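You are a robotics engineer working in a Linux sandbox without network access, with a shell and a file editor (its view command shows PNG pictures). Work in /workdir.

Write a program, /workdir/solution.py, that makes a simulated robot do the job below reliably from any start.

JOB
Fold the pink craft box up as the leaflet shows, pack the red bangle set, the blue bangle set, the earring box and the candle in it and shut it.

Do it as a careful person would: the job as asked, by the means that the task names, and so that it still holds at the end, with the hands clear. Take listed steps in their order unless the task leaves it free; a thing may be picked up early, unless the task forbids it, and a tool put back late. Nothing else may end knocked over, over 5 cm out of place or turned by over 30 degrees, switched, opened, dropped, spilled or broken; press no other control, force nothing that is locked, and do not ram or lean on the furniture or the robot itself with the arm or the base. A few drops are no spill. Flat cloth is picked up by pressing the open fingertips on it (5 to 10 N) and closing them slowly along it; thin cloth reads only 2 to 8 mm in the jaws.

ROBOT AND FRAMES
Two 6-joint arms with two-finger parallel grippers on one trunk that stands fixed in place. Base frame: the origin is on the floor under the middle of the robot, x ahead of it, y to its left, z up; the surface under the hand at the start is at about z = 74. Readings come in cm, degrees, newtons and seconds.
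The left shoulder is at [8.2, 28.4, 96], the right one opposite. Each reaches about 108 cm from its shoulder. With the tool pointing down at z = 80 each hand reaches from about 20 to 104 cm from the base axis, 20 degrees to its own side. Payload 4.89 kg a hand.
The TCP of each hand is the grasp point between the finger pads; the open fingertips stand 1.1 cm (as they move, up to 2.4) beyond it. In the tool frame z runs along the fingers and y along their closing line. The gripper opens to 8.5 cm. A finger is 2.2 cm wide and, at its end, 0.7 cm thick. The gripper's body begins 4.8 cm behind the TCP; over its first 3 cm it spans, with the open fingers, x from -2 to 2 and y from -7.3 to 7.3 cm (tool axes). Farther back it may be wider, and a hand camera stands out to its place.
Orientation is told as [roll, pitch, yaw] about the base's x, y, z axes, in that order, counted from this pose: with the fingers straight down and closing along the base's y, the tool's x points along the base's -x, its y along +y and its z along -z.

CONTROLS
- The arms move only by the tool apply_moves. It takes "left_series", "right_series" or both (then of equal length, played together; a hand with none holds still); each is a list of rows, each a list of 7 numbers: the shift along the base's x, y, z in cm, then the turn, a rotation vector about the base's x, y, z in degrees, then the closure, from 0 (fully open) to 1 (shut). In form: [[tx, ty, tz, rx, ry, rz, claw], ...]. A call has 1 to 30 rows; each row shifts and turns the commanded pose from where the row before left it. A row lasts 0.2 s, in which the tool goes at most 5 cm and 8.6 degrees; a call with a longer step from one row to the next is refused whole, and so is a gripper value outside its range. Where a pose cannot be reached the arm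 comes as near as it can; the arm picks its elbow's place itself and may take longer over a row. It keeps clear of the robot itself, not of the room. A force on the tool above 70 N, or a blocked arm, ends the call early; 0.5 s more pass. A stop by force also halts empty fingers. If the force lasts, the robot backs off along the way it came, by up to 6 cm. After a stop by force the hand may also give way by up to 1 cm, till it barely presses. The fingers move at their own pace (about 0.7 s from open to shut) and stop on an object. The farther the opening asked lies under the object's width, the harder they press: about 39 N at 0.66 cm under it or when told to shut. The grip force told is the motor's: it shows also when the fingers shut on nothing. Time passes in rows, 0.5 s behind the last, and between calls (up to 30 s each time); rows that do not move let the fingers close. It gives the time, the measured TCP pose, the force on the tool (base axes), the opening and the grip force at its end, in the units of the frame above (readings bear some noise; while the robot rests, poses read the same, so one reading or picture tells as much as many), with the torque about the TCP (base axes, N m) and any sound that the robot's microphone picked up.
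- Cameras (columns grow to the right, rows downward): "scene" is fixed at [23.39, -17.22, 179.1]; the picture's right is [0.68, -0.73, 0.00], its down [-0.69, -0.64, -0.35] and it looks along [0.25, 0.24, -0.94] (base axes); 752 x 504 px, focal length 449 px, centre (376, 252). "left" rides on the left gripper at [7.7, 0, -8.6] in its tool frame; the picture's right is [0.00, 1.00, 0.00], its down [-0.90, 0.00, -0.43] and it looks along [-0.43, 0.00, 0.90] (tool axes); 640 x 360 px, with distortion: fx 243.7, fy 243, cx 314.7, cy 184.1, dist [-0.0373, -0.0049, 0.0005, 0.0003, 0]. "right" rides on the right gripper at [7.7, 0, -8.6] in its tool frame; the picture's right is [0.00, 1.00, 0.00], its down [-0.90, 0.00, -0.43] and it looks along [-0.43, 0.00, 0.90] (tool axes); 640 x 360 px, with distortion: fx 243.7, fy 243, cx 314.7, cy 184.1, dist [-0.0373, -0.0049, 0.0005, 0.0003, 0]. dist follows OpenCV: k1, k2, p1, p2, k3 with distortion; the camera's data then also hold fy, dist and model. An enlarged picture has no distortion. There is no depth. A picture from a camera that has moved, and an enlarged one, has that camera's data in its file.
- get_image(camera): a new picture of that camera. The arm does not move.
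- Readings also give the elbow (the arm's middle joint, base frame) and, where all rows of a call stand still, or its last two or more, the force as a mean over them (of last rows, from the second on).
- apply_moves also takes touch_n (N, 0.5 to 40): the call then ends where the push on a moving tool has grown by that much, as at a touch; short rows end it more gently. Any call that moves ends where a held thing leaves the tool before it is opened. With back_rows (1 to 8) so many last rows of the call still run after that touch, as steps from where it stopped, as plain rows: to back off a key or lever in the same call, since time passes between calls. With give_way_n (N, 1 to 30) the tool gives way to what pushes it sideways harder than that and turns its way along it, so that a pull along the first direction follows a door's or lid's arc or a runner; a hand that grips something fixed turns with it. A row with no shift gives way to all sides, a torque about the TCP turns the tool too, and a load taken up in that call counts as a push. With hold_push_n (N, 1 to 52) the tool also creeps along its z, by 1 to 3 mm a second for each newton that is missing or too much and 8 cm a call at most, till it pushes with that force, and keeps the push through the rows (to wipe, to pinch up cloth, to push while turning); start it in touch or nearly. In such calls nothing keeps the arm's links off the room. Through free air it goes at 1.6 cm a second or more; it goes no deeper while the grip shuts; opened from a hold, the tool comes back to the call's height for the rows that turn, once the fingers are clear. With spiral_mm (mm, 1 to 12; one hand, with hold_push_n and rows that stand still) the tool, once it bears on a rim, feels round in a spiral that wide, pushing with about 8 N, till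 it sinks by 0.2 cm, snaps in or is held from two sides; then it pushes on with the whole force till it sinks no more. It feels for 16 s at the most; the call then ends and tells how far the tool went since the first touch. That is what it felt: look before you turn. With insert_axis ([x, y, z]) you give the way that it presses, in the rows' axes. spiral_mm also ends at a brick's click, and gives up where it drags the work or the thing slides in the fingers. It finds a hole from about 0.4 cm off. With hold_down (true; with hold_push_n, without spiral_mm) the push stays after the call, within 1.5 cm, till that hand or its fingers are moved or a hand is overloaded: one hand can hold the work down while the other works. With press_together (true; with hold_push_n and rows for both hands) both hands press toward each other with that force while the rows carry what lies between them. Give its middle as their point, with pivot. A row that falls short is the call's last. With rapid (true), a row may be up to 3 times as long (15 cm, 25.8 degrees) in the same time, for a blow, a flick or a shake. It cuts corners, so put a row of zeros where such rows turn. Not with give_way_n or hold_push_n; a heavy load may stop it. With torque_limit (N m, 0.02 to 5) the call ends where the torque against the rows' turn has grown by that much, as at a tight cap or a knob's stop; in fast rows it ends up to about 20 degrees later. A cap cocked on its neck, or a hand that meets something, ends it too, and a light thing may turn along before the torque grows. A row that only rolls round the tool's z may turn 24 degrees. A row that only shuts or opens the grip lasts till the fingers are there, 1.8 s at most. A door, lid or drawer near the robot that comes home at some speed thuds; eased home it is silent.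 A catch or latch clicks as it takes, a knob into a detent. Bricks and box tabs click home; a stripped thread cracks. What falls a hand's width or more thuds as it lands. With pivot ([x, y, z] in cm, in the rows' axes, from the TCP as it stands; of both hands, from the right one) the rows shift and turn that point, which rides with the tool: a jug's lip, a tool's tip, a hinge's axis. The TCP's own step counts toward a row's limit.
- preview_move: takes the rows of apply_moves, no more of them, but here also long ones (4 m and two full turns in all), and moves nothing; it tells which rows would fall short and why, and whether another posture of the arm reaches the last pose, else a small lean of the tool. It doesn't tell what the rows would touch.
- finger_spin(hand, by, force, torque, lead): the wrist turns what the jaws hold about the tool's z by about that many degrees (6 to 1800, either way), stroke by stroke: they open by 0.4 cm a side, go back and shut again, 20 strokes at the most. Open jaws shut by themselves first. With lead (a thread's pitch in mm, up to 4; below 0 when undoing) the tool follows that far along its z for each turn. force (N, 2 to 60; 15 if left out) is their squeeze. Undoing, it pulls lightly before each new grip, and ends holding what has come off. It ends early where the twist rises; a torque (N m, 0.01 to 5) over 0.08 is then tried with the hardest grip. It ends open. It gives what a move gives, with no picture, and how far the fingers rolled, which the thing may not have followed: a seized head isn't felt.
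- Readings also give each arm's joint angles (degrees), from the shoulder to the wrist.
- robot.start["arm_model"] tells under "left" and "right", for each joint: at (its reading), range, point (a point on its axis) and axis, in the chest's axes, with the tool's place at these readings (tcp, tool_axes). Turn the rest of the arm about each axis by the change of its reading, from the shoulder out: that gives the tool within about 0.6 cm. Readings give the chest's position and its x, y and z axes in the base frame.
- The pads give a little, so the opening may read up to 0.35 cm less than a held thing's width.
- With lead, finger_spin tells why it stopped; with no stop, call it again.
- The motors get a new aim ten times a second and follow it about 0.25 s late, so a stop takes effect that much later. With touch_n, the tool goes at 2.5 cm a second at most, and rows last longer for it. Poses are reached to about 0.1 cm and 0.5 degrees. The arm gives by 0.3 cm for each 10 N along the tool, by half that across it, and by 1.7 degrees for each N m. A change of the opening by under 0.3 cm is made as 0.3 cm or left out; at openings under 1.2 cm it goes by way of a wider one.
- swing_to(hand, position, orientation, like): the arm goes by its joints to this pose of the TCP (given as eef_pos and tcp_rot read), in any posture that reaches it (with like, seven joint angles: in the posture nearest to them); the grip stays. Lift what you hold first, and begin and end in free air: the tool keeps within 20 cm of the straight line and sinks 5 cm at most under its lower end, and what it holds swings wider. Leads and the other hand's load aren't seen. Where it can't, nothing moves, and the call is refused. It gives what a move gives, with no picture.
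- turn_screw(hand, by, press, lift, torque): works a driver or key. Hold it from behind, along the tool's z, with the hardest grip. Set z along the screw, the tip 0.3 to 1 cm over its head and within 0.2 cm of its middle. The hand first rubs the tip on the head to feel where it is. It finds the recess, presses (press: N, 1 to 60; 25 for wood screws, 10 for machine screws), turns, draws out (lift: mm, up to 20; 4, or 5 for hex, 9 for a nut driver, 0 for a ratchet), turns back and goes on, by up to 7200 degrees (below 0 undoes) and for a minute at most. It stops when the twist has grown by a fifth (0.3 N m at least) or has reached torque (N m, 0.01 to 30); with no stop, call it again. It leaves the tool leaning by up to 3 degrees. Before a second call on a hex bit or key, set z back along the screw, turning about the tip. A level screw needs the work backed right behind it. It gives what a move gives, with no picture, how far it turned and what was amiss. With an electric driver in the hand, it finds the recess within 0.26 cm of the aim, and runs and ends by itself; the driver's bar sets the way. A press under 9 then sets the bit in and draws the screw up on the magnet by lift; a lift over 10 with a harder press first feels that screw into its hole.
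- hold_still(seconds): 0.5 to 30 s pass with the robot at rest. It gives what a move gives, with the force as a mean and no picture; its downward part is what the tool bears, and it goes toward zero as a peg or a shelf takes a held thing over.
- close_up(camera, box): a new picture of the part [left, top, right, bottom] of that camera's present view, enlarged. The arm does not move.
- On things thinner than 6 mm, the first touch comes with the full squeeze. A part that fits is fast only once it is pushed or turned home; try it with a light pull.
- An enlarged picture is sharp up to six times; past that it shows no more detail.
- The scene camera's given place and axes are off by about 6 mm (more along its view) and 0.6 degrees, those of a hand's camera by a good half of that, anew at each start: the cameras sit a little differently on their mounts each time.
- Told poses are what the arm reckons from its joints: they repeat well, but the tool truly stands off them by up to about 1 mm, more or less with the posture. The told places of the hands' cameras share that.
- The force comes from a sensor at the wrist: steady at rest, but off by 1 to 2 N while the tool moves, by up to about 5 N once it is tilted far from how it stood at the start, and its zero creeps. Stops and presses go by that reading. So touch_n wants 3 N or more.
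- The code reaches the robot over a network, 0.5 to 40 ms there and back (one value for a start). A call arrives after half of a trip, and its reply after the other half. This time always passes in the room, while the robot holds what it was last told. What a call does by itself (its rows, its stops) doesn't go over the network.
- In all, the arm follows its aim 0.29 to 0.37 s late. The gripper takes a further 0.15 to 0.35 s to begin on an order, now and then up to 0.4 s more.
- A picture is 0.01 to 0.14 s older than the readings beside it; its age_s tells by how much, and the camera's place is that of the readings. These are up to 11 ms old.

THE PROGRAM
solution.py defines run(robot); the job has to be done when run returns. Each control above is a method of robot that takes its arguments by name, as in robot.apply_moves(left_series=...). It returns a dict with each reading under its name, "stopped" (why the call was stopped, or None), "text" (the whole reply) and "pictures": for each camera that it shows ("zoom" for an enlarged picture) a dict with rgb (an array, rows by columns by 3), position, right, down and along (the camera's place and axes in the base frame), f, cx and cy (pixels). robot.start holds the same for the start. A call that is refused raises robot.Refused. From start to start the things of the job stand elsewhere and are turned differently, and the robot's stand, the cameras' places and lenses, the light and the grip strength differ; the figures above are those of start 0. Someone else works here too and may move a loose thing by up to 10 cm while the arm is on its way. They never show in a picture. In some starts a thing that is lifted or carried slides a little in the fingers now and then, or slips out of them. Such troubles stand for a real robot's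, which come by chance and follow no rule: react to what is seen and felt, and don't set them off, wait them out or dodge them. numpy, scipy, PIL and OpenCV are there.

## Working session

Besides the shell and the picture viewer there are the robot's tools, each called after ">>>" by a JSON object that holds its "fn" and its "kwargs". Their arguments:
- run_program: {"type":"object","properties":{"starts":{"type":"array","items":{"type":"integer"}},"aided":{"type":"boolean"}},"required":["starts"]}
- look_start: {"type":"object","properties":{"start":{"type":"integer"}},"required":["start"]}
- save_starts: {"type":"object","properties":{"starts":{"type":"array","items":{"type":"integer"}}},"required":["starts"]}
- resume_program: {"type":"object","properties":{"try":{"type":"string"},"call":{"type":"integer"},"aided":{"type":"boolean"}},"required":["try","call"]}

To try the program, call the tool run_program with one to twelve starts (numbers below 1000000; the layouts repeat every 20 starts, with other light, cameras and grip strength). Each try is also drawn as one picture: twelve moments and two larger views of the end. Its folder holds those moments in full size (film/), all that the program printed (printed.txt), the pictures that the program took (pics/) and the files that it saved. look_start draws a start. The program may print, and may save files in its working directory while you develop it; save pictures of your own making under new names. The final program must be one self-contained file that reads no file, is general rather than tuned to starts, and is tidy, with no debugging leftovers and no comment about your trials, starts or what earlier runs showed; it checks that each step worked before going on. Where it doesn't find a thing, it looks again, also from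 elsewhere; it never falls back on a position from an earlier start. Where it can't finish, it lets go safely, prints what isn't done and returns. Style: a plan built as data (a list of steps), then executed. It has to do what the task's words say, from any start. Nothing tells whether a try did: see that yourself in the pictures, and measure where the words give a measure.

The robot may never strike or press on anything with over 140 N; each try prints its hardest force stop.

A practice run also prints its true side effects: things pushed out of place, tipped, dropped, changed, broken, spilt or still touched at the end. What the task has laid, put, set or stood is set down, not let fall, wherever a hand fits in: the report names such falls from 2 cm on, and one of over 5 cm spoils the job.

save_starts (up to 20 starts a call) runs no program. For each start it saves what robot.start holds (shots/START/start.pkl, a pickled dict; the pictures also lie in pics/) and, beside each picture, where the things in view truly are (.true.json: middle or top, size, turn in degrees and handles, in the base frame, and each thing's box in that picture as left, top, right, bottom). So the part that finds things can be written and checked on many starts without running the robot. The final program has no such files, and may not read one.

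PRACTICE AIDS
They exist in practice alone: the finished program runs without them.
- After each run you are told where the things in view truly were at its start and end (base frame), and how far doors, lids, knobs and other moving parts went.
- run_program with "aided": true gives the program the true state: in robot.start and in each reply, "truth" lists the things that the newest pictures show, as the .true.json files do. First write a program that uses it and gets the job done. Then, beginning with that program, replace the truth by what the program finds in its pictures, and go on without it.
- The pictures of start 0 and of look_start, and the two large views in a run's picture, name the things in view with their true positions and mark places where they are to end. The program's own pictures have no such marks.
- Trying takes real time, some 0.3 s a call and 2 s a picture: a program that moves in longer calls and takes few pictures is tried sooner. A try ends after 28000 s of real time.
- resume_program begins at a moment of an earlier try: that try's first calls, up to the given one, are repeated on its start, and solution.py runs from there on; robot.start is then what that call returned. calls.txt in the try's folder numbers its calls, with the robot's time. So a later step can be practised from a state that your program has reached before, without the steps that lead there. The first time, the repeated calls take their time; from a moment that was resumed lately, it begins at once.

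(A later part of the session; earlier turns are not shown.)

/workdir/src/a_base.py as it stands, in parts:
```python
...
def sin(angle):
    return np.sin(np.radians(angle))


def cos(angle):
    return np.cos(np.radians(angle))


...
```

View /tmp/m.png

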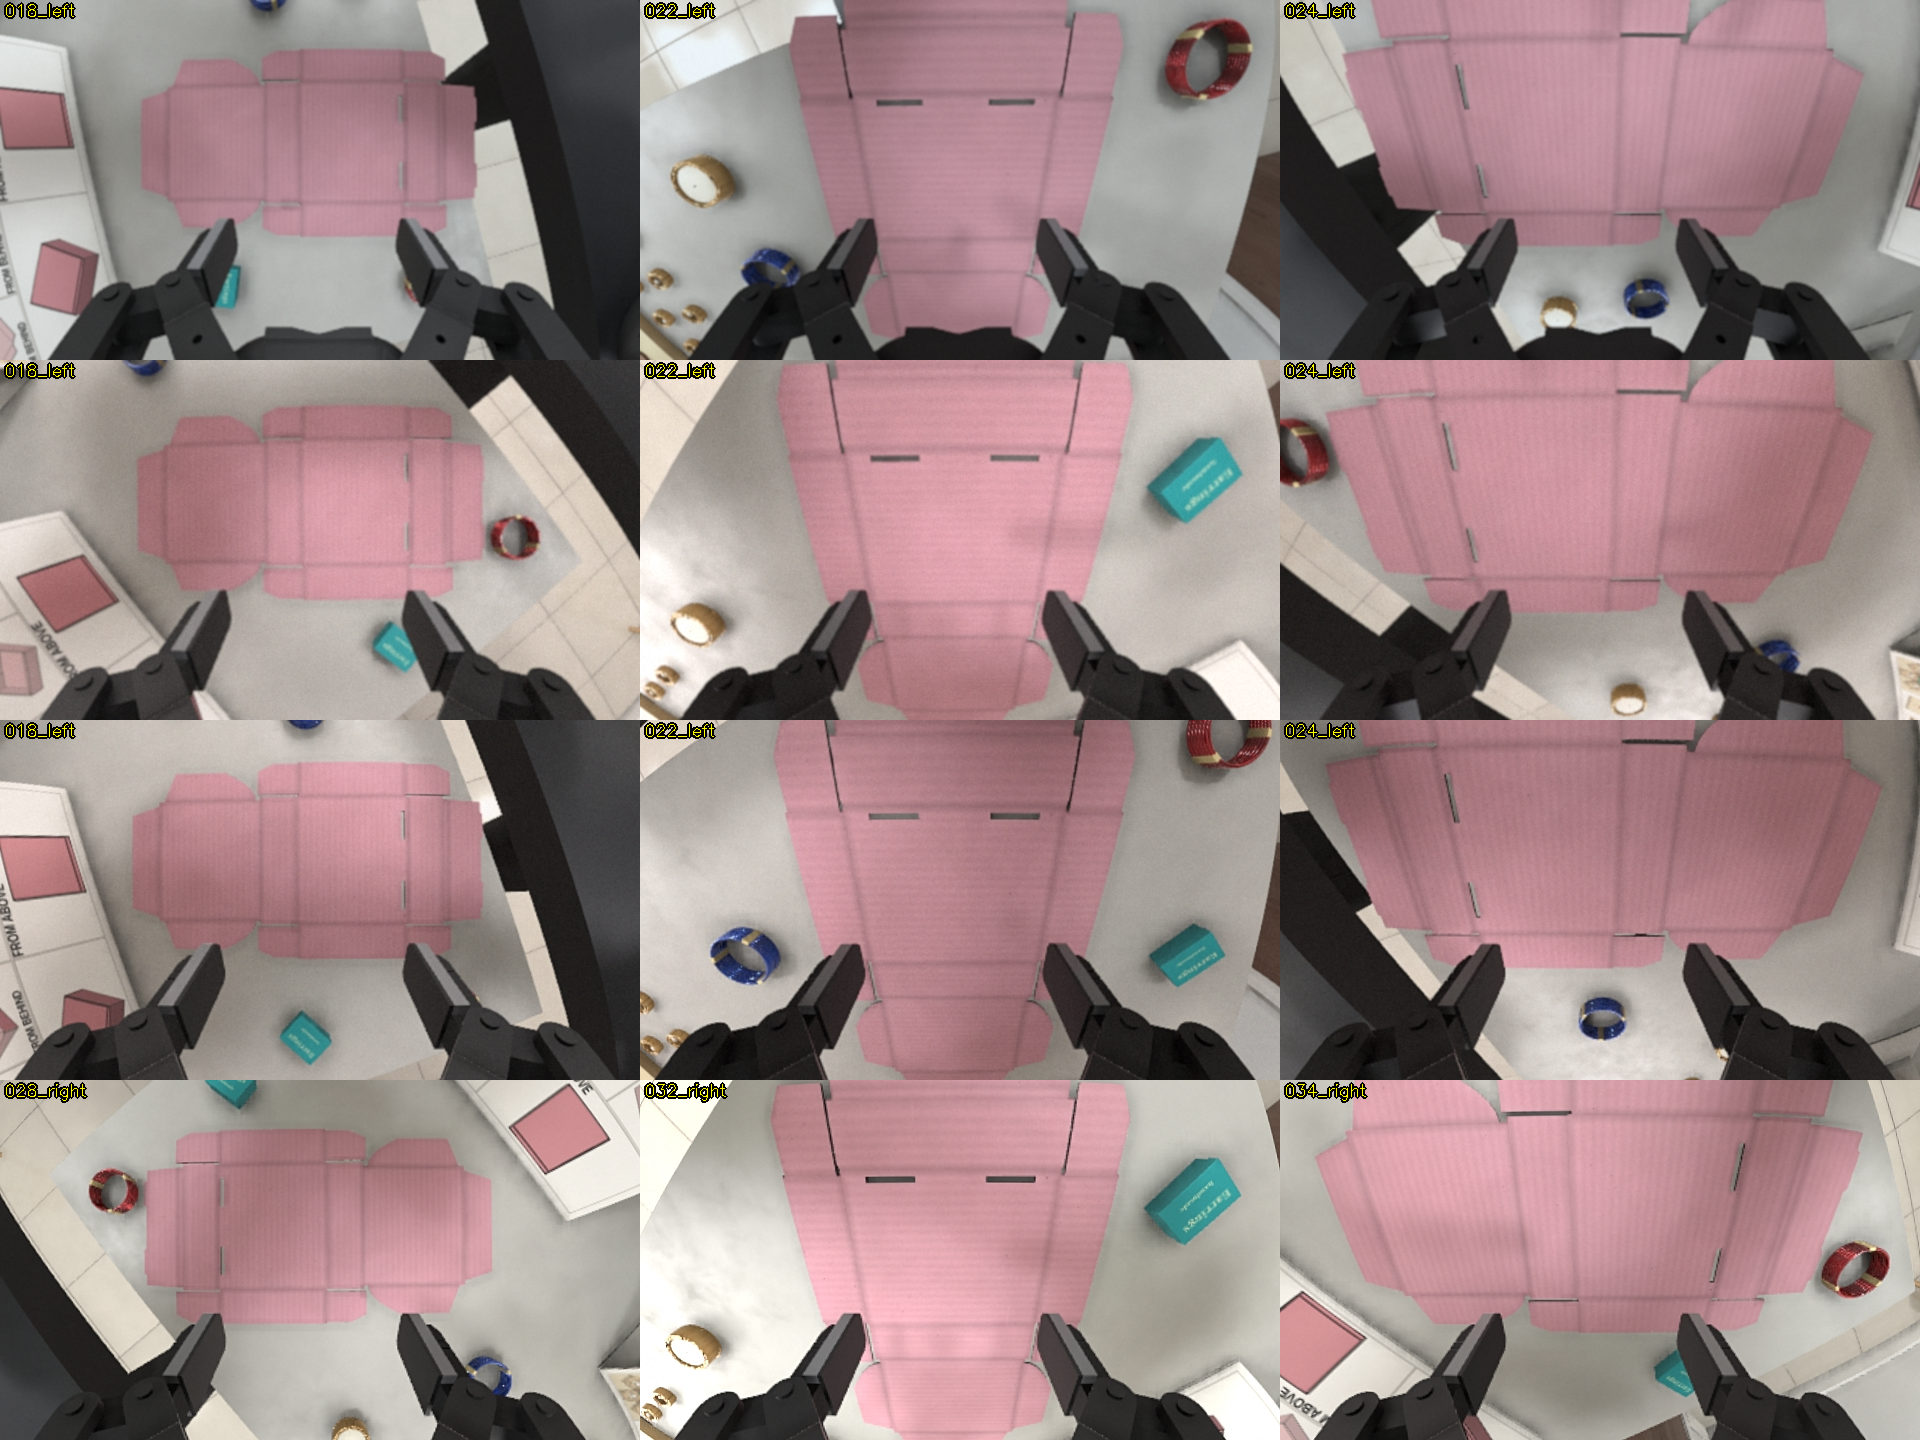

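```bash
cd /workdir; ls runs/002_start0/ runs/002_start0/pics runs/003_start0 runs/003_start0/pics pics | head -80; for r in 012 013 014 015 016; do echo "== $r"; grep -v '^ *\(left\|right\) t' runs/${r}_start5/printed.txt | sed -e "s/[']//g" | cut -c1-220 | head -24; done
```

```text
pics:
all.png
leaf.png
m.png
rect.png

runs/002_start0/:
calls.txt
film
film.png
pics
printed.txt
solution.py
z0.png
z1.png
z2.png
z3.png
z4.png
z5.png

runs/002_start0/pics:
000_left.json
000_left.png
000_right.json
000_right.png
000_scene.json
000_scene.png
001_zoom.json
001_zoom.png
002_zoom.json
002_zoom.png
003_zoom.json
003_zoom.png
004_zoom.json
004_zoom.png
005_zoom.json
005_zoom.png
006_zoom.json
006_zoom.png

runs/003_start0:
calls.txt
film
film.png
pics
printed.txt
solution.py
z0.png
z1.png
z2.png
z3.png
z4.png
z5.png

runs/003_start0/pics:
000_left.json
000_left.png
000_right.json
000_right.png
000_scene.json
000_scene.png
002_scene.json
002_scene.png
003_zoom.json
003_zoom.png
004_zoom.json
004_zoom.png
005_zoom.json
005_zoom.png
006_zoom.json
006_zoom.png
007_zoom.json
007_zoom.png
008_zoom.json
008_zoom.png
== 012
fold 90 87.3 44.8
90 rest 45.1 47.0
fold 90 87.1 52.2
90 rest 47.7 54.5
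fold 90 87.0 59.7
90 rest 50.5 93.8
fold 120 115.9 100.0
120 rest 61.0 102.3
fold 120 116.1 108.5
120 rest 64.8 111.5
fold 140 131.1 117.8
140 rest 72.2 120.3
fold 160 141.4 126.5
160 rest 78.8 129.2
fold 160 141.1 135.4
160 rest 84.2 169.9
later 84.2 169.9
== 013
None {} [49.81 -9.02] 3.5 [0]
STOP stopped in row 5 (left hand): the force on the tool changed by as much
None {} [49.82 -9.02] 3.4 [0]
STOP stopped in row 7 (right hand): the force on the tool changed by as muc
table 0.08398018747829042
None {Rside: 17.3} [49.84 -9.02] 3.2 [0]
over {Rside: 126.2} [49.86 -9.02] 3.2 [0]
None {Rside: 70.8} [49.86 -9.02] 3.2 [0]
ear-1-1 {Rfront ear: 164.2, Rside: 62.0} [49.88 -9.04] 3.6 [0]
None {Rfront ear: 90.5, Rside: 62.0} [49.88 -9.04] 3.6 [0]
ear1-1 {Rback ear: 165.7, Rside: 61.6, Rfront ear: 90.5, Lback ear: 0.8} [49.92 -8.9 ] 4.9 [0]
None {Rback ear: 91.1, Lback ear: 0.8, Rside: 61.5, Rfront ear: 90.5} [49.92 -8.9 ] 4.9 [0]
STOP stopped in row 6 (right hand): the force on the tool changed by as muc
None {Rside: 59.8, Rfront ear: 90.5, Rback ear: 91.1, Lback ear: 0.8} [49.94 -8.9 ] 4.7 [0]
STOP stopped in row 6 (left hand): the force on the tool changed by as much
table 0.09398018747829553
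None {Rside: 59.7, Lside: 17.4, Rfront ear: 90.5, Rback ear: 91.1, Lback ear: 0.8} [50.  -8.9] 4.9 [0]
over {Lside: 125.9, Rside: 59.7, Rfront ear: 90.5, Rback ear: 91.1, Lback ear: 0.7} [50.04 -8.98] 4.7 [0]
None {Rside: 59.7, Rfront ear: 90.5, Rback ear: 91.1, Lside: 70.7, Lback ear: 0.7} [50.06 -8.98] 4.7 [0]
ear-11 {Lfront ear: 164.5, Rside: 59.7, Lside: 62.9, Rfront ear: 90.5, Rback ear: 91.1, Lback ear: 0.7} [50.08 -8.96] 5.0 [0]
None {Rside: 59.7, Rfront ear: 90.5, Rback ear: 91.1, Lfront ear: 90.4, Lside: 62.4, Lback ear: 0.7} [50.08 -8.94] 5.0 [0]
ear11 {Lback ear: 164.8, Rside: 59.7, Lside: 61.3, Rback ear: 91.1, Rfront ear: 90.5, Lfront ear: 90.3} [50.1  -8.98] 4.3 [0]
None {Rside: 59.7, Rback ear: 91.1, Rfront ear: 90.5, Lback ear: 92.5, Lside: 61.3, Lfront ear: 90.3} [50.1  -8.98] 4.3 [0]
end {Rside: 59.7, Lside: 61.3, Rback ear: 91.1, Rfront ear: 90.5, Lback ear: 92.5, Lfront ear: 90.3} [50.1 -9. ] 4.2 [0]
== 014
None {Rside: 59.7, Lside: 61.3, Rback ear: 91.1, Lback ear: 92.5, Rfront ear: 90.5, Lfront ear: 90.3} [50.1 -9. ] 4.2 [0]
None {Lside: 92.0, Rside: 92.0, Lback ear: 92.5, Rback ear: 91.1, Lfront ear: 90.3, Rfront ear: 90.4} [50.16 -9.04] 4.5 [0]
None {Lside: 71.1, Rside: 71.2, Lback ear: 92.5, Rback ear: 91.1, Lfront ear: 90.3, Rfront ear: 90.4} [50.16 -9.  ] 4.7 [0]
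STOP stopped in row 5 (left hand): the force on the tool changed by as much
STOP stopped in row 7 (right hand): the force on the tool changed by as muc
table 0.06415496750689556
pried {inner wall: 0.7, Lback ear: 92.5, wall top: 4.4, Rback ear: 91.1, Lfront ear: 90.3, Rfront ear: 90.4, Lside: 71.0, Rside: 71.1} [50.46 -9.06] 4.5 [0]
up {Lback ear: 92.5, Rback ear: 91.0, Rfront ear: 90.4, Lfront ear: 90.3, Lside: 71.0, Rside: 71.1, wall top: 4.4} [50.46 -9.08] 4.7 [0]
r83 {Lback ear: 92.4, Rback ear: 91.0, Lfront ear: 90.3, Rfront ear: 90.4, wall top: 4.4, Lside: 71.0, inner wall: 0.7, Rside: 71.1} [50.46 -9.08] 4.7 [0]
r118 {Lback ear: 92.4, Lfront ear: 90.3, Rfront ear: 90.4, Rback ear: 91.0, wall top: 4.4, inner wall: 0.7, Lside: 71.0, Rside: 71.1} [50.46 -9.08] 4.7 [0]
{back wall: 0.2, front wall: -0.0, left back ear: 92.4, left front ear: 90.3, right front ear: 90.4, right back ear: 91.0, wall top: 4.4, inner wall: 0.7, left side: 71.0, right side: 71.1}
{back wall: 0.2, front wall: -0.0, left back ear: 92.4, right front ear: 90.4, left front ear: 90.3, right back ear: 91.0, wall top: 4.4, inner wall: 0.7, left side: 71.0, right side: 71.1}
{back wall: 0.2, front wall: -0.0, left back ear: 92.4, left front ear: 90.3, right front ear: 90.4, wall top: 4.4, right back ear: 91.0, inner wall: 0.7, left side: 71.0, right side: 71.1}
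{back wall: 0.2, front wall: -0.0, left back ear: 92.4, left front ear: 90.3, right front ear: 90.4, wall top: 4.4, right back ear: 91.0, inner wall: 0.7, left side: 71.0, right side: 71.1}
end {Lback ear: 92.4, Rback ear: 91.0, Lside: 71.0, Lfront ear: 90.2, Rfront ear: 90.4, Rside: 71.1, wall top: 4.4} [50.46 -9.08] 4.7 [0]
== 015
None {Rside: 59.7, Lside: 61.3, Rback ear: 91.1, Lback ear: 92.5, Rfront ear: 90.5, Lfront ear: 90.3} [50.1 -9. ] 4.2 [0]
None {Lside: 92.0, Rside: 92.0, Lback ear: 92.5, Rback ear: 91.1, Lfront ear: 90.3, Rfront ear: 90.5} [50.14 -9.  ] 4.7 [0]
None {Rside: 71.2, Lside: 71.1, Rback ear: 91.1, Lfront ear: 90.3, Lback ear: 92.5, Rfront ear: 90.4} [50.16 -9.  ] 4.7 [0]
STOP stopped in row 6 (left hand): the force on the tool changed by as much
STOP stopped in row 7 (right hand): the force on the tool changed by as muc
table 0.0639801874782944
pried {Lback ear: 92.5, inner wall: 2.9, Rback ear: 91.1, wall top: 30.1, Rfront ear: 90.4, Lfront ear: 90.3, Lside: 71.0, Rside: 71.1} [50.44 -9.04] 4.5 [0]
up {Lback ear: 92.5, Rback ear: 91.0, Rfront ear: 90.4, Lfront ear: 90.3, Lside: 71.0, Rside: 71.1, wall top: 30.3, inner wall: 3.7} [50.44 -9.04] 4.5 [0]
r83 {Lback ear: 92.4, Rback ear: 91.0, Lfront ear: 90.3, Rfront ear: 90.4, wall top: 30.3, inner wall: 3.7, Lside: 71.0, Rside: 71.1} [50.44 -9.06] 4.5 [0]
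r118 {Lback ear: 92.4, Lfront ear: 90.3, Rfront ear: 90.4, Rback ear: 91.0, wall top: 30.3, inner wall: 3.7, Lside: 71.0, Rside: 71.1} [50.44 -9.06] 4.5 [0]
{back wall: 0.2, left back ear: 92.4, front wall: 0.2, left front ear: 90.3, right front ear: 90.4, right back ear: 91.0, wall top: 30.3, inner wall: 3.7, left side: 71.0, right side: 71.1}
{back wall: 0.2, front wall: 0.2, left back ear: 92.4, left front ear: 90.3, right front ear: 90.4, wall top: 30.3, right back ear: 91.0, inner wall: 3.7, left side: 71.0, right side: 71.1}
{back wall: 0.2, front wall: 0.2, left back ear: 92.4, left front ear: 90.3, right front ear: 90.4, wall top: 30.3, right back ear: 91.0, inner wall: 3.7, left side: 71.0, right side: 71.1}
{back wall: 0.2, front wall: 0.2, left back ear: 92.4, left front ear: 90.3, wall top: 30.3, right front ear: 90.4, right back ear: 91.0, inner wall: 3.7, left side: 71.0, right side: 71.1}
end {Lback ear: 92.4, Rback ear: 91.0, Lside: 71.0, Lfront ear: 90.2, Rfront ear: 90.4, Rside: 71.1, inner wall: 3.7} [50.44 -9.06] 4.5 [0]
== 016
None {Rside: 59.7, Lside: 61.3, Rback ear: 91.1, Lback ear: 92.5, Rfront ear: 90.5, Lfront ear: 90.3} [50.1 -9. ] 4.2 [0]
None {Lside: 92.0, Rside: 92.0, Lback ear: 92.5, Rback ear: 91.1, Lfront ear: 90.3, Rfront ear: 90.5} [50.16 -9.  ] 4.7 [0]
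None {Rside: 71.2, Lside: 71.1, Rback ear: 91.1, Lback ear: 92.5, Lfront ear: 90.3, Rfront ear: 90.4} [50.16 -9.  ] 4.7 [0]
STOP stopped in row 5 (left hand): the force on the tool changed by as much
STOP stopped in row 7 (right hand): the force on the tool changed by as muc
table 0.05412610070853077
pried {Lback ear: 92.5, inner wall: 2.9, Rback ear: 91.1, wall top: 28.8, Lfront ear: 90.3, Rfront ear: 90.4, Lside: 71.0, Rside: 71.1} [50.46 -9.  ] 4.7 [0]
half {Lback ear: 92.5, Rback ear: 91.0, inner wall: 2.1, wall top: 28.7, Lfront ear: 90.3, Rfront ear: 90.4, Lside: 71.0, Rside: 71.1} [50.46 -9.04] 4.5 [0]
up {Lback ear: 92.4, Rback ear: 91.0, Lfront ear: 90.3, Rfront ear: 90.4, Lside: 71.0, wall top: 28.7, Rside: 71.1, inner wall: 2.1} [50.46 -9.04] 4.5 [0]
r83 {Lback ear: 92.4, Rback ear: 91.0, Lfront ear: 90.2, Rfront ear: 90.4, wall top: 28.7, inner wall: 2.1, Lside: 71.0, Rside: 71.1} [50.46 -9.04] 4.5 [0]
r118 {Lback ear: 92.4, Lfront ear: 90.2, Rfront ear: 90.4, Rback ear: 91.0, wall top: 28.7, inner wall: 2.1, Lside: 71.0, Rside: 71.1} [50.46 -9.04] 4.5 [0]
{front wall: -0.0, left front ear: 90.2, right front ear: 90.4, wall top: 28.7, inner wall: 2.1, left side: 71.0, right side: 71.1}
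{front wall: -0.0, left front ear: 90.2, right front ear: 90.4, wall top: 28.7, inner wall: 2.1, left side: 71.0, right side: 71.1}
{front wall: -0.0, left front ear: 90.2, right front ear: 90.4, wall top: 28.7, inner wall: 2.1, left side: 71.0, right side: 71.1}
{front wall: -0.0, left front ear: 90.2, wall top: 28.7, right front ear: 90.4, inner wall: 2.1, left side: 71.0, right side: 71.1}
end {Lback ear: 92.4, Rback ear: 91.0, Lside: 71.0, Lfront ear: 90.2, Rfront ear: 90.4, Rside: 71.1, inner wall: 2.1} [50.46 -9.04] 4.5 [0]
```

View /workdir/pics/leaf.png

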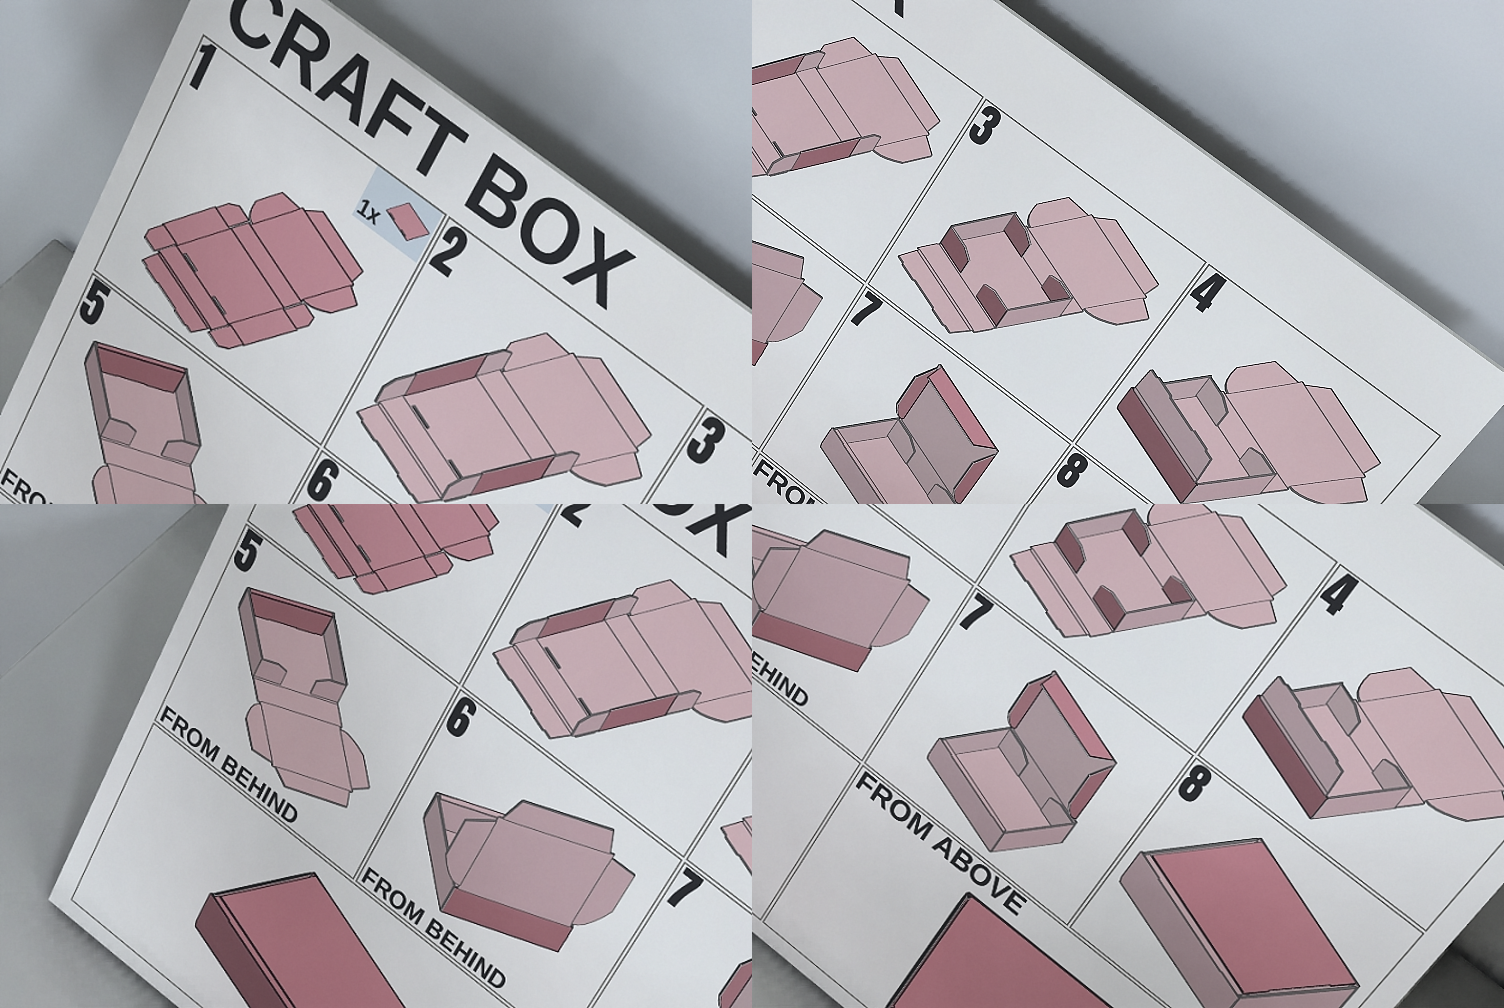

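```bash
cd /workdir; for r in 017 018 019 020 021 022 023 024 025 026 027 028; do echo "== $r $(grep -c . runs/${r}_start5/calls.txt) $(ls runs/${r}_start5/*.pkl | xargs -n1 basename | tr '\n' ' ' | sed 's/.pkl//g')"; done; for r in 018 019 020; do echo == $r; grep -v '^STOP' runs/${r}_start5/printed.txt | sed -e "s/[']//g" | cut -c1-230 | head -44; done
```

```text
== 017 152 a30 a60 a90 end free grip h118 h55 h83 hend p8 pried r118 r55 r83 w0.8 w1.6 w2.4 w3.2 
== 018 158 a30 a60 a90 end free grip h118 h55 h83 hend p8 pried pried2 r118 r55 r83 w0.8 w1.6 w2.4 w3.2 
== 019 169 ears0 ears1 end end2 h118 h55 h83 hend p8 r118 r55 r83 w0.8 w1.6 w2.4 w3.2 
== 020 180 end end2 hend 
== 021 180 end end2 hend 
== 022 280 drag end flap over-1 over1 overf seat 
== 023 190 end end2 hend 
== 024 226 end in0 in1 in2 in3 
== 025 324 drag end flap over-1 over1 overf 
== 026 376 end l45 l90 lfree over-1 
== 027 416 b0 b1 c0 c1 c2 c3 d0 d2 free free2 s0 s1 s2 s3 sb0 sb1 sd0 sd1 sd2 sfree sfree2 
== 028 418 d1 d2 free free2 sb1 sd0 sd1 sd2 sd3 sfree sfree2 
== 018
None {Rside: 59.7, Lside: 61.3, Rback ear: 91.1, Lback ear: 92.5, Rfront ear: 90.5, Lfront ear: 90.3} [50.1 -9. ] 4.2 [0]
None {Rside: 71.2, Lside: 71.1, Lback ear: 92.5, Rback ear: 91.1, Rfront ear: 90.5, Lfront ear: 90.3} [50.12 -9.02] 4.5 [0]
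    left t 156.8 pos [56.37 -8.11 76.75] cmd [56.32 -8.1  76.92] F [-8.5, 3.6, 31.2] [-6.77, 3.05, 24.84] w 0.0
None {Lback ear: 92.5, Rback ear: 91.1, Lside: 71.1, Rside: 71.2, Rfront ear: 90.4, Lfront ear: 90.3} [50.14 -9.04] 4.5 [0]
table 0.05890084598930059
    right t 164.6 pos [ 36.59 -10.15  76.12] cmd [ 36.81 -10.09  76.15] F [-7.3, -1.0, 1.5]  w 6.08
    right t 170.4 pos [39.93 -9.89 80.53] cmd [40.12 -9.83 80.26] F [-7.4, -2.6, 12.6]  w 6.16
pried {inner wall: 2.3, Lback ear: 92.5, wall top: 24.8, Rback ear: 91.1, Lside: 71.0, Lfront ear: 90.3, Rfront ear: 90.4, Rside: 71.1} [50.38 -9.04] 4.5 [0]
    right t 178.7 pos [ 38.8  -10.01  79.08] cmd [38.82 -9.95 79.07] F [-3.9, -1.0, 2.1]  w 1.67
pried2 {inner wall: 13.2, wall top: 65.3, front wall: 4.5, Lback ear: 92.5, Rback ear: 91.0, Rfront ear: 90.4, Lfront ear: 90.3, Lside: 71.0, Rside: 71.1} [50.38 -9.06] 4.5 [0]
    right t 181.7 pos [ 38.56 -10.    79.16] cmd [ 38.32 -10.01  79.06] F [3.4, -1.6, 1.0] [3.05, -1.07, 0.92] w 0.29
grip {inner wall: 16.1, wall top: 66.2, front wall: 6.5, Lback ear: 92.5, Rback ear: 91.0, Rfront ear: 90.4, Lfront ear: 90.3, Lside: 71.0, Rside: 71.1} [50.38 -9.06] 4.5 [0]
    right t 183.7 pos [39.15 -9.96 81.36] cmd [39.18 -9.94 81.5 ] F [-1.6, -1.0, -3.2]  w 0.29
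a30 {inner wall: 9.3, back wall: 3.2, wall top: 54.3, front wall: 23.4, Lback ear: 92.4, Rback ear: 91.0, Rfront ear: 90.4, Lfront ear: 90.3, Lside: 71.0, Rside: 71.1} [50.42 -9.06] 4.5 [3]
    right t 185.6 pos [40.93 -9.83 83.06] cmd [40.99 -9.8  83.18] F [-2.8, 0.0, -3.1]  w 0.29
a60 {inner wall: 1.6, back wall: 2.6, wall top: 31.0, Lback ear: 92.4, front wall: 55.7, Rback ear: 91.0, Rfront ear: 90.4, Lfront ear: 90.3, Lside: 71.0, Rside: 71.1} [50.42 -9.06] 4.5 [2]
    right t 187.5 pos [44.89 -9.52 83.38] cmd [45.02 -9.48 83.46] F [-3.6, 1.0, -3.0]  w 0.29
a90 {inner wall: -1.0, back wall: 2.2, wall top: 21.5, Lback ear: 92.4, front wall: 88.0, Rback ear: 91.0, Rfront ear: 91.5, Lfront ear: 91.6, Lside: 71.0, Rside: 71.1} [50.42 -9.06] 4.5 [2]
free {back wall: 0.7, Lback ear: 92.4, inner wall: 4.4, Rback ear: 91.0, wall top: 32.8, Lside: 71.0, front wall: 42.7, Rside: 71.1, Lfront ear: 90.3, Rfront ear: 90.5} [50.42 -9.06] 4.5 [0]
    right t 198.4 pos [39.83 -9.85 82.56] cmd [39.85 -9.89 82.61] F [-1.3, -1.8, -0.1]  w 3.76
p8 {inner wall: 5.7, back wall: 0.7, wall top: 42.5, Lback ear: 92.4, front wall: 69.8, Rback ear: 91.0, Lfront ear: 90.3, Rfront ear: 90.5, Lside: 71.0, Rside: 71.1} [50.42 -9.06] 4.5 [0]
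    right t 200.6 pos [42.85 -9.67 82.55] cmd [42.9  -9.65 82.58] F [-1.8, -1.2, 1.7]  w 3.8
r55 {inner wall: 8.3, wall top: 51.3, back wall: 0.7, Lback ear: 92.4, front wall: 82.7, Rback ear: 91.0, Lfront ear: 96.2, Rfront ear: 96.1, Lside: 71.2, Rside: 71.3} [50.42 -9.06] 4.5 [0]
    right t 202.1 pos [43.76 -9.58 81.28] cmd [43.73 -9.59 81.07] F [0.1, -1.7, 5.6]  w 3.88
r83 {wall top: 61.9, inner wall: 12.5, back wall: 0.7, front wall: 87.0, Lback ear: 92.4, Rback ear: 91.0, Lfront ear: 110.0, Rfront ear: 109.9, Lside: 75.5, Rside: 75.6} [50.42 -9.06] 4.5 [0]
    right t 203.8 pos [44.37 -9.5  80.21] cmd [44.07 -9.56 79.64] F [5.4, -0.6, 12.2]  w 3.95
r118 {wall top: 80.5, inner wall: 15.6, front wall: 90.0, back wall: 0.7, Lback ear: 92.4, Rback ear: 91.0, Lfront ear: 125.6, Rfront ear: 125.4, Lside: 90.9, Rside: 90.9} [50.42 -9.06] 4.5 [0]
    right t 206.7 pos [44.65 -9.48 80.32] cmd [44.38 -9.54 79.1 ] F [-0.8, -2.8, 28.6] [-0.67, -2.5, 28.68] w 3.69
      {wall top: 80.2, inner wall: 17.0, back wall: 0.7, front wall: 90.4, left back ear: 92.4, right back ear: 91.0, left front ear: 125.8, right front ear: 125.6, left side: 91.8, right side: 91.8}
    right t 209.5 pos [44.73 -9.46 80.35] cmd [44.15 -9.55 78.43] F [2.8, -4.7, 43.8] [2.54, -4.79, 43.72] w 3.65
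      {wall top: 76.8, inner wall: 22.0, back wall: 0.7, front wall: 90.4, left back ear: 92.4, right back ear: 91.0, left front ear: 124.7, right front ear: 124.6, left side: 91.9, right side: 91.9}
    right t 211.7 pos [44.82 -9.48 80.47] cmd [43.92 -9.57 77.99] F [7.3, -6.3, 54.4] [7.25, -6.42, 54.28] w 3.59
      {wall top: 70.5, inner wall: 30.8, back wall: 0.7, front wall: 90.4, left back ear: 92.4, right back ear: 91.0, left front ear: 123.2, right front ear: 123.1, left side: 91.9, right side: 91.9}
    right t 215.3 pos [44.64 -9.46 80.24] cmd [43.52 -9.6  77.89] F [15.7, -6.0, 51.5] [16.29, -6.2, 51.86] w 3.25
      {wall top: 31.1, inner wall: 81.1, back wall: 0.7, front wall: 91.5, left back ear: 92.4, right back ear: 91.0, left front ear: 116.8, right front ear: 116.7, left side: 92.3, right side: 92.3}
end {inner wall: 40.9, Lback ear: 92.4, Rback ear: 91.0, wall top: 44.3, front wall: 52.6, Lfront ear: 90.5, Rfront ear: 90.7, Lside: 71.1, Rside: 71.2} [50.36 -9.04] 4.5 [0]
== 019
None {back wall: 0.7, Lback ear: 92.4, inner wall: 4.4, Rback ear: 91.0, wall top: 32.8, Lside: 71.0, front wall: 42.7, Rside: 71.1, Lfront ear: 90.3, Rfront ear: 90.5} [50.42 -9.06] 4.5 [0]
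    left t 201.5 pos [57.35 -8.56 79.85] cmd [57.45 -8.51 79.65] F [-0.2, -0.2, 4.3]  w 8.61
      {inner wall: 4.4, right back ear: 90.5, left back ear: 91.9, wall top: 32.8, front wall: 42.6, right side: 74.8, left side: 74.8, right front ear: 90.5, left front ear: 90.3}
    left t 204.2 pos [57.56 -8.68 78.04] cmd [57.45 -8.51 79.65] F [-0.4, -0.1, 21.0] [-0.45, 0.43, 12.67] w 8.8
None {Rback ear: 87.4, Lback ear: 89.8, inner wall: 4.4, wall top: 32.8, Rside: 92.0, Lside: 92.0, front wall: 42.6, Lfront ear: 90.3} [50.4  -9.06] 4.7 [0]
[ 7.02 -0.23  2.99]
    right t 208.8 pos [39.86 -9.93 82.57] cmd [39.83 -9.93 82.61] F [-1.6, -0.2, 0.0]  w 3.76
p8 {inner wall: 5.4, wall top: 41.7, Rback ear: 87.9, Lback ear: 90.2, front wall: 70.4, Lfront ear: 90.3, Rfront ear: 90.5, Rside: 92.1, Lside: 92.0} [50.4  -9.06] 4.7 [0]
    right t 211.0 pos [42.91 -9.73 82.55] cmd [42.88 -9.68 82.58] F [-0.7, -1.2, 0.8]  w 3.8
r55 {inner wall: 7.0, wall top: 48.3, back wall: 0.6, Rback ear: 88.8, Lback ear: 90.8, front wall: 85.7, Rfront ear: 90.5, Lfront ear: 90.3, Rside: 92.0, Lside: 92.0} [50.4  -9.06] 4.7 [0]
    right t 212.5 pos [43.76 -9.62 81.13] cmd [43.71 -9.61 81.07] F [-0.1, -1.7, 3.2]  w 3.84
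r83 {wall top: 65.2, inner wall: 11.2, back wall: 0.6, front wall: 87.1, Rback ear: 88.6, Lback ear: 90.7, Rfront ear: 90.5, Lfront ear: 90.3, Rside: 92.1, Lside: 92.0} [50.4  -9.06] 4.7 [0]
    right t 214.2 pos [44.13 -9.58 79.78] cmd [44.05 -9.58 79.64] F [0.6, -2.5, 4.3]  w 3.84
r118 {wall top: 81.2, inner wall: 28.3, front wall: 87.3, back wall: 0.6, Rback ear: 88.6, Lback ear: 90.7, Rfront ear: 90.5, Lfront ear: 90.3, Rside: 91.8, Lside: 91.7} [50.4  -9.06] 4.7 [0]
    right t 216.5 pos [44.29 -9.58 79.29] cmd [44.37 -9.56 79.1 ] F [-3.0, -0.6, 6.1] [-2.98, -0.93, 6.78] w 3.19
      {wall top: 83.5, inner wall: 42.3, front wall: 87.4, back wall: 0.6, right back ear: 88.6, left back ear: 90.7, right front ear: 90.5, left front ear: 90.3, right side: 91.8, left side: 91.7}
    right t 219.5 pos [44.13 -9.56 78.5 ] cmd [44.13 -9.58 78.43] F [-1.8, -0.6, 1.9] [-1.46, -0.65, 2.1] w 2.39
      {wall top: 86.8, inner wall: 62.5, front wall: 88.3, right back ear: 88.6, left front ear: 89.6, left back ear: 90.8, left side: 91.7, right side: 91.8}
    right t 222.7 pos [43.95 -9.57 78.33] cmd [43.9  -9.59 77.99] F [-2.1, -2.2, 9.7] [-2.24, -2.14, 9.99] w 1.81
      {wall top: 87.4, inner wall: 75.6, front wall: 88.5, right back ear: 88.8, left front ear: 89.6, left back ear: 90.9, left side: 91.7, right side: 91.8}
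    right t 225.5 pos [43.85 -9.58 78.34] cmd [43.5  -9.63 77.89] F [4.6, 0.9, 10.0] [5.0, 0.96, 10.11] w 1.6
      {wall top: 81.1, inner wall: 85.5, front wall: 88.5, right back ear: 88.8, left front ear: 89.6, left back ear: 90.9, left side: 91.7, right side: 91.8}
end {back wall: 0.7, Rback ear: 88.6, Lback ear: 90.5, wall top: 77.5, inner wall: 48.6, front wall: 88.4, Rside: 91.8, Lfront ear: 89.6, Lside: 91.7} [50.36 -9.08] 4.7 [0]
end2 {inner wall: 46.9, wall top: 50.3, Lback ear: 92.5, Rback ear: 90.8, front wall: 51.0, Lfront ear: 89.6, Lside: 71.1, Rside: 71.2} [50.36 -9.06] 4.5 [0]
== 020
None {wall top: 86.8, inner wall: 62.5, front wall: 88.3, Rback ear: 88.6, Lfront ear: 89.6, Rfront ear: 89.6, Lback ear: 90.8, Lside: 91.7, Rside: 91.8} [50.44 -9.06] 4.5 [0]
    right t 224.2 pos [44.29 -9.57 78.15] cmd [44.29 -9.57 78.13] F [1.1, -0.5, 0.0] [1.03, -0.55, 0.41] w 2.28
      {wall top: 80.3, inner wall: 80.9, front wall: 90.5, right back ear: 88.9, right front ear: 90.5, left front ear: 90.3, left back ear: 91.0, right side: 91.8, left side: 91.7}
    right t 227.3 pos [43.98 -9.56 78.23] cmd [43.71 -9.59 78.18] F [-7.7, -0.6, 3.4] [-7.84, -0.7, 3.44] w 1.2
      {wall top: 68.7, inner wall: 111.2, front wall: 90.6, right back ear: 90.9, right front ear: 90.0, left front ear: 90.0, left back ear: 93.2, right side: 91.8, left side: 91.7}
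13.6
    right t 229.5 pos [43.95 -9.55 78.28] cmd [43.69 -9.59 78.23] F [-8.5, -0.6, 4.7] [-8.5, -0.48, 4.69] w 1.01
      {wall top: 68.1, inner wall: 111.8, front wall: 90.6, right back ear: 91.8, right front ear: 90.0, left front ear: 90.0, left back ear: 94.2, right side: 91.8, left side: 91.7}
25.9
    right t 231.7 pos [43.88 -9.57 78.23] cmd [43.63 -9.6  78.27] F [-6.0, -0.4, 1.6] [-5.51, -0.36, 1.47] w 0.91
      {wall top: 67.6, inner wall: 112.4, front wall: 90.4, right back ear: 92.0, right front ear: 89.8, left front ear: 89.8, left back ear: 94.4, right side: 92.0, left side: 91.8}
23.9
    right t 233.9 pos [43.8  -9.55 78.25] cmd [43.56 -9.6  78.31] F [-5.3, -1.5, 3.1] [-4.6, -0.38, 2.26] w 1.04
      {wall top: 64.9, inner wall: 113.9, front wall: 90.1, right back ear: 92.1, right front ear: 89.8, left front ear: 89.7, left back ear: 94.5, right side: 92.0, left side: 92.0}
26.5
end {Rback ear: 92.3, Lback ear: 94.6, inner wall: 66.9, wall top: 50.0, front wall: 52.3, Rside: 92.0, Lside: 92.0, Rfront ear: 89.8, Lfront ear: 89.7} [50.66 -9.02] 4.5 [0]
end2 {inner wall: 61.8, wall top: 45.8, Lback ear: 92.7, Rback ear: 91.3, front wall: 50.7, Rfront ear: 89.8, Lfront ear: 89.7, Lside: 74.8, Rside: 74.8} [50.66 -8.98] 4.5 [0]
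```

```bash
cd /workdir; cat runs/0*/printed.txt | grep STOP | sed 's/row [0-9]*/row N/' | cut -c1-260 | sort | uniq -c | sort -rn | head; cat runs/0*/printed.txt | grep SOUND | sort | uniq -c; tail -12 runs/028_start5/calls.txt | cut -c1-200; python - <<'E'
import json,glob,numpy as np
for i in range(20):
    T=[]
    for f in glob.glob(f'shots/{i}/pics/*.true.json'):
        d=json.load(open(f)); T+=d if isinstance(d,list) else d['things']
    b=[t for t in T if t['name']=='pink craft box'][0]
    a=np.radians(b['yaw']+90);R=np.array([[np.cos(a),-np.sin(a)],[np.sin(a),np.cos(a)]])
    S=sorted({(t['name'][:4],*t['centre'][:2]) for t in T if t['name'] in('bangle set','earring box','candle')})
    O=np.array([t['centre'][:2] for t in T if 'centre' in t and not t['name'].startswith('pink craft') and t['name'] not in('bangle set','earring box','candle')])
    print(i,b['centre'][:2],round(b['yaw']+90),' '.join(f"{n}({x:.0f},{y:.0f}|{((np.array([x,y])-b['centre'][:2])@R)[0]:.0f},{((np.array([x,y])-b['centre'][:2])@R)[1]:.0f}|{np.hypot(*(O-(x,y)).T).min() if len(O) else 99:.0f})" for n,x,y in S))
print({t['name'] for i in range(20) for f in glob.glob(f'shots/{i}/pics/*.true.json') for t in (lambda d:d if isinstance(d,list) else d['things'])(json.load(open(f))) if not t['name'].startswith('pink craft')})
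E
```

```text
     18 STOP stopped in row N (right hand): the force on the tool changed by as muc
     17 STOP stopped in row N (left hand): the force on the tool changed by as much
      9 STOP stopped in row N (right hand): the force on the tool changed by as much as was asked; the commanded pose now lies on the row's line, as far along as the tool got
      4 STOP stopped in row N (right hand): the held thing left the tool; the comma
      4 STOP stopped in row N (left hand): the force on the tool changed by as much as was asked; the commanded pose now lies on the row's line, as far along as the tool got
      2 STOP stopped in row N (right hand): the force on the tool passed its limit at 70 N (the readings are from after the stop); the commanded pose is now the measured one
      1 STOP stopped in row N (right hand): the held thing left the tool; the commanded pose is now the measured one
      1 STOP stopped in row N (left hand): the force on the tool passed its limit at 70 N (the readings are from after the stop) (hand on the other arm); the commanded pose is now the measured one
      1 SOUND heard: click, click
407 537.6 s close_up
408 539.2 s apply_moves
409 539.2 s get_image
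410 540.2 s apply_moves
411 540.2 s close_up
412 540.3 s get_image
413 543.6 s apply_moves
414 543.6 s close_up
415 543.6 s get_image
416 549.2 s hold_still
417 549.2 s close_up
418 549.3 s get_image
0 [41.4, 5.4] 18 bang(37,-13|-10,-16|21) bang(54,29|19,18|62) cand(33,-25|-17,-26|10) earr(41,27|6,21|61)
1 [52.0, -4.5] 38 bang(35,11|-4,23|53) bang(74,-8|15,-17|22) cand(68,-16|5,-19|19) earr(47,19|10,21|39)
2 [47.1, -2.3] -38 bang(44,-28|13,-22|20) bang(46,22|-16,19|63) cand(35,-22|3,-23|30) earr(62,19|-1,26|57)
3 [38.8, 6.6] -15 bang(34,28|-10,19|63) bang(44,-17|11,-21|17) cand(33,-16|0,-24|24) earr(60,20|17,19|54)
4 [50.6, -0.8] 45 bang(42,20|9,21|43) bang(72,-14|6,-25|44) cand(65,-27|-9,-29|59) earr(49,27|19,21|35)
5 [49.8, -9.0] 3 bang(36,11|-13,21|61) bang(57,-32|6,-23|17) cand(46,-33|-5,-23|16) earr(67,12|18,20|61)
6 [42.7, 1.1] 32 bang(30,17|-2,20|52) bang(54,-20|-2,-24|13) cand(39,-21|-14,-17|13) earr(33,28|6,28|62)
7 [38.2, 10.7] -2 bang(31,28|-8,18|53) bang(51,-8|13,-18|21) cand(55,-17|17,-28|12) earr(39,33|0,22|47)
8 [50.9, 10.3] 4 bang(48,31|-2,21|60) bang(51,-10|-1,-20|18) cand(49,-21|-4,-31|9) earr(57,30|7,20|59)
9 [45.6, -1.5] 17 bang(33,16|-7,20|60) bang(57,-25|4,-26|19) cand(44,-23|-8,-20|20) earr(62,21|23,17|65)
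10 [37.0, -4.0] 21 bang(33,16|3,20|59) bang(44,-26|-1,-23|18) cand(31,-29|-15,-21|16) earr(43,20|14,20|63)
11 [45.1, -3.6] 28 bang(42,24|10,26|63) bang(68,-28|9,-33|13) cand(53,-22|-1,-20|16) earr(51,23|17,21|62)
12 [42.3, -1.2] 7 bang(37,21|-3,22|52) bang(45,-21|0,-20|20) cand(52,-26|7,-26|13) earr(62,23|22,21|33)
13 [45.0, -3.9] -16 bang(43,19|-8,22|58) bang(54,-27|15,-20|11) cand(36,-29|-2,-26|12) earr(52,16|2,21|55)
14 [44.6, 8.8] -39 bang(31,26|-21,5|61) bang(54,-24|28,-20|9) cand(35,-19|10,-28|20) earr(52,26|-5,19|60)
15 [49.8, 5.3] 2 bang(55,24|6,19|63) bang(59,-16|8,-21|23) cand(37,-17|-14,-22|28) earr(34,22|-15,18|64)
16 [45.7, 5.5] -30 bang(58,28|-1,25|61) bang(58,-22|24,-18|11) cand(41,-15|6,-20|23) earr(41,27|-15,16|62)
17 [37.4, -8.1] -20 bang(32,14|-13,19|63) bang(36,-29|6,-20|20) cand(51,-40|23,-25|9) earr(51,11|6,22|59)
18 [37.6, 5.6] -31 bang(27,27|-20,13|61) bang(46,-25|23,-22|9) cand(30,-17|5,-23|18) earr(47,28|-3,24|61)
19 [56.6, -2.5] 25 bang(47,14|-2,19|40) bang(74,-16|10,-20|46) cand(60,-23|-6,-20|57) earr(56,26|11,26|29)
{'bangle set', 'earring box', 'candle', 'craft box leaflet', 'light switch rocker', 'pearl coil'}
```

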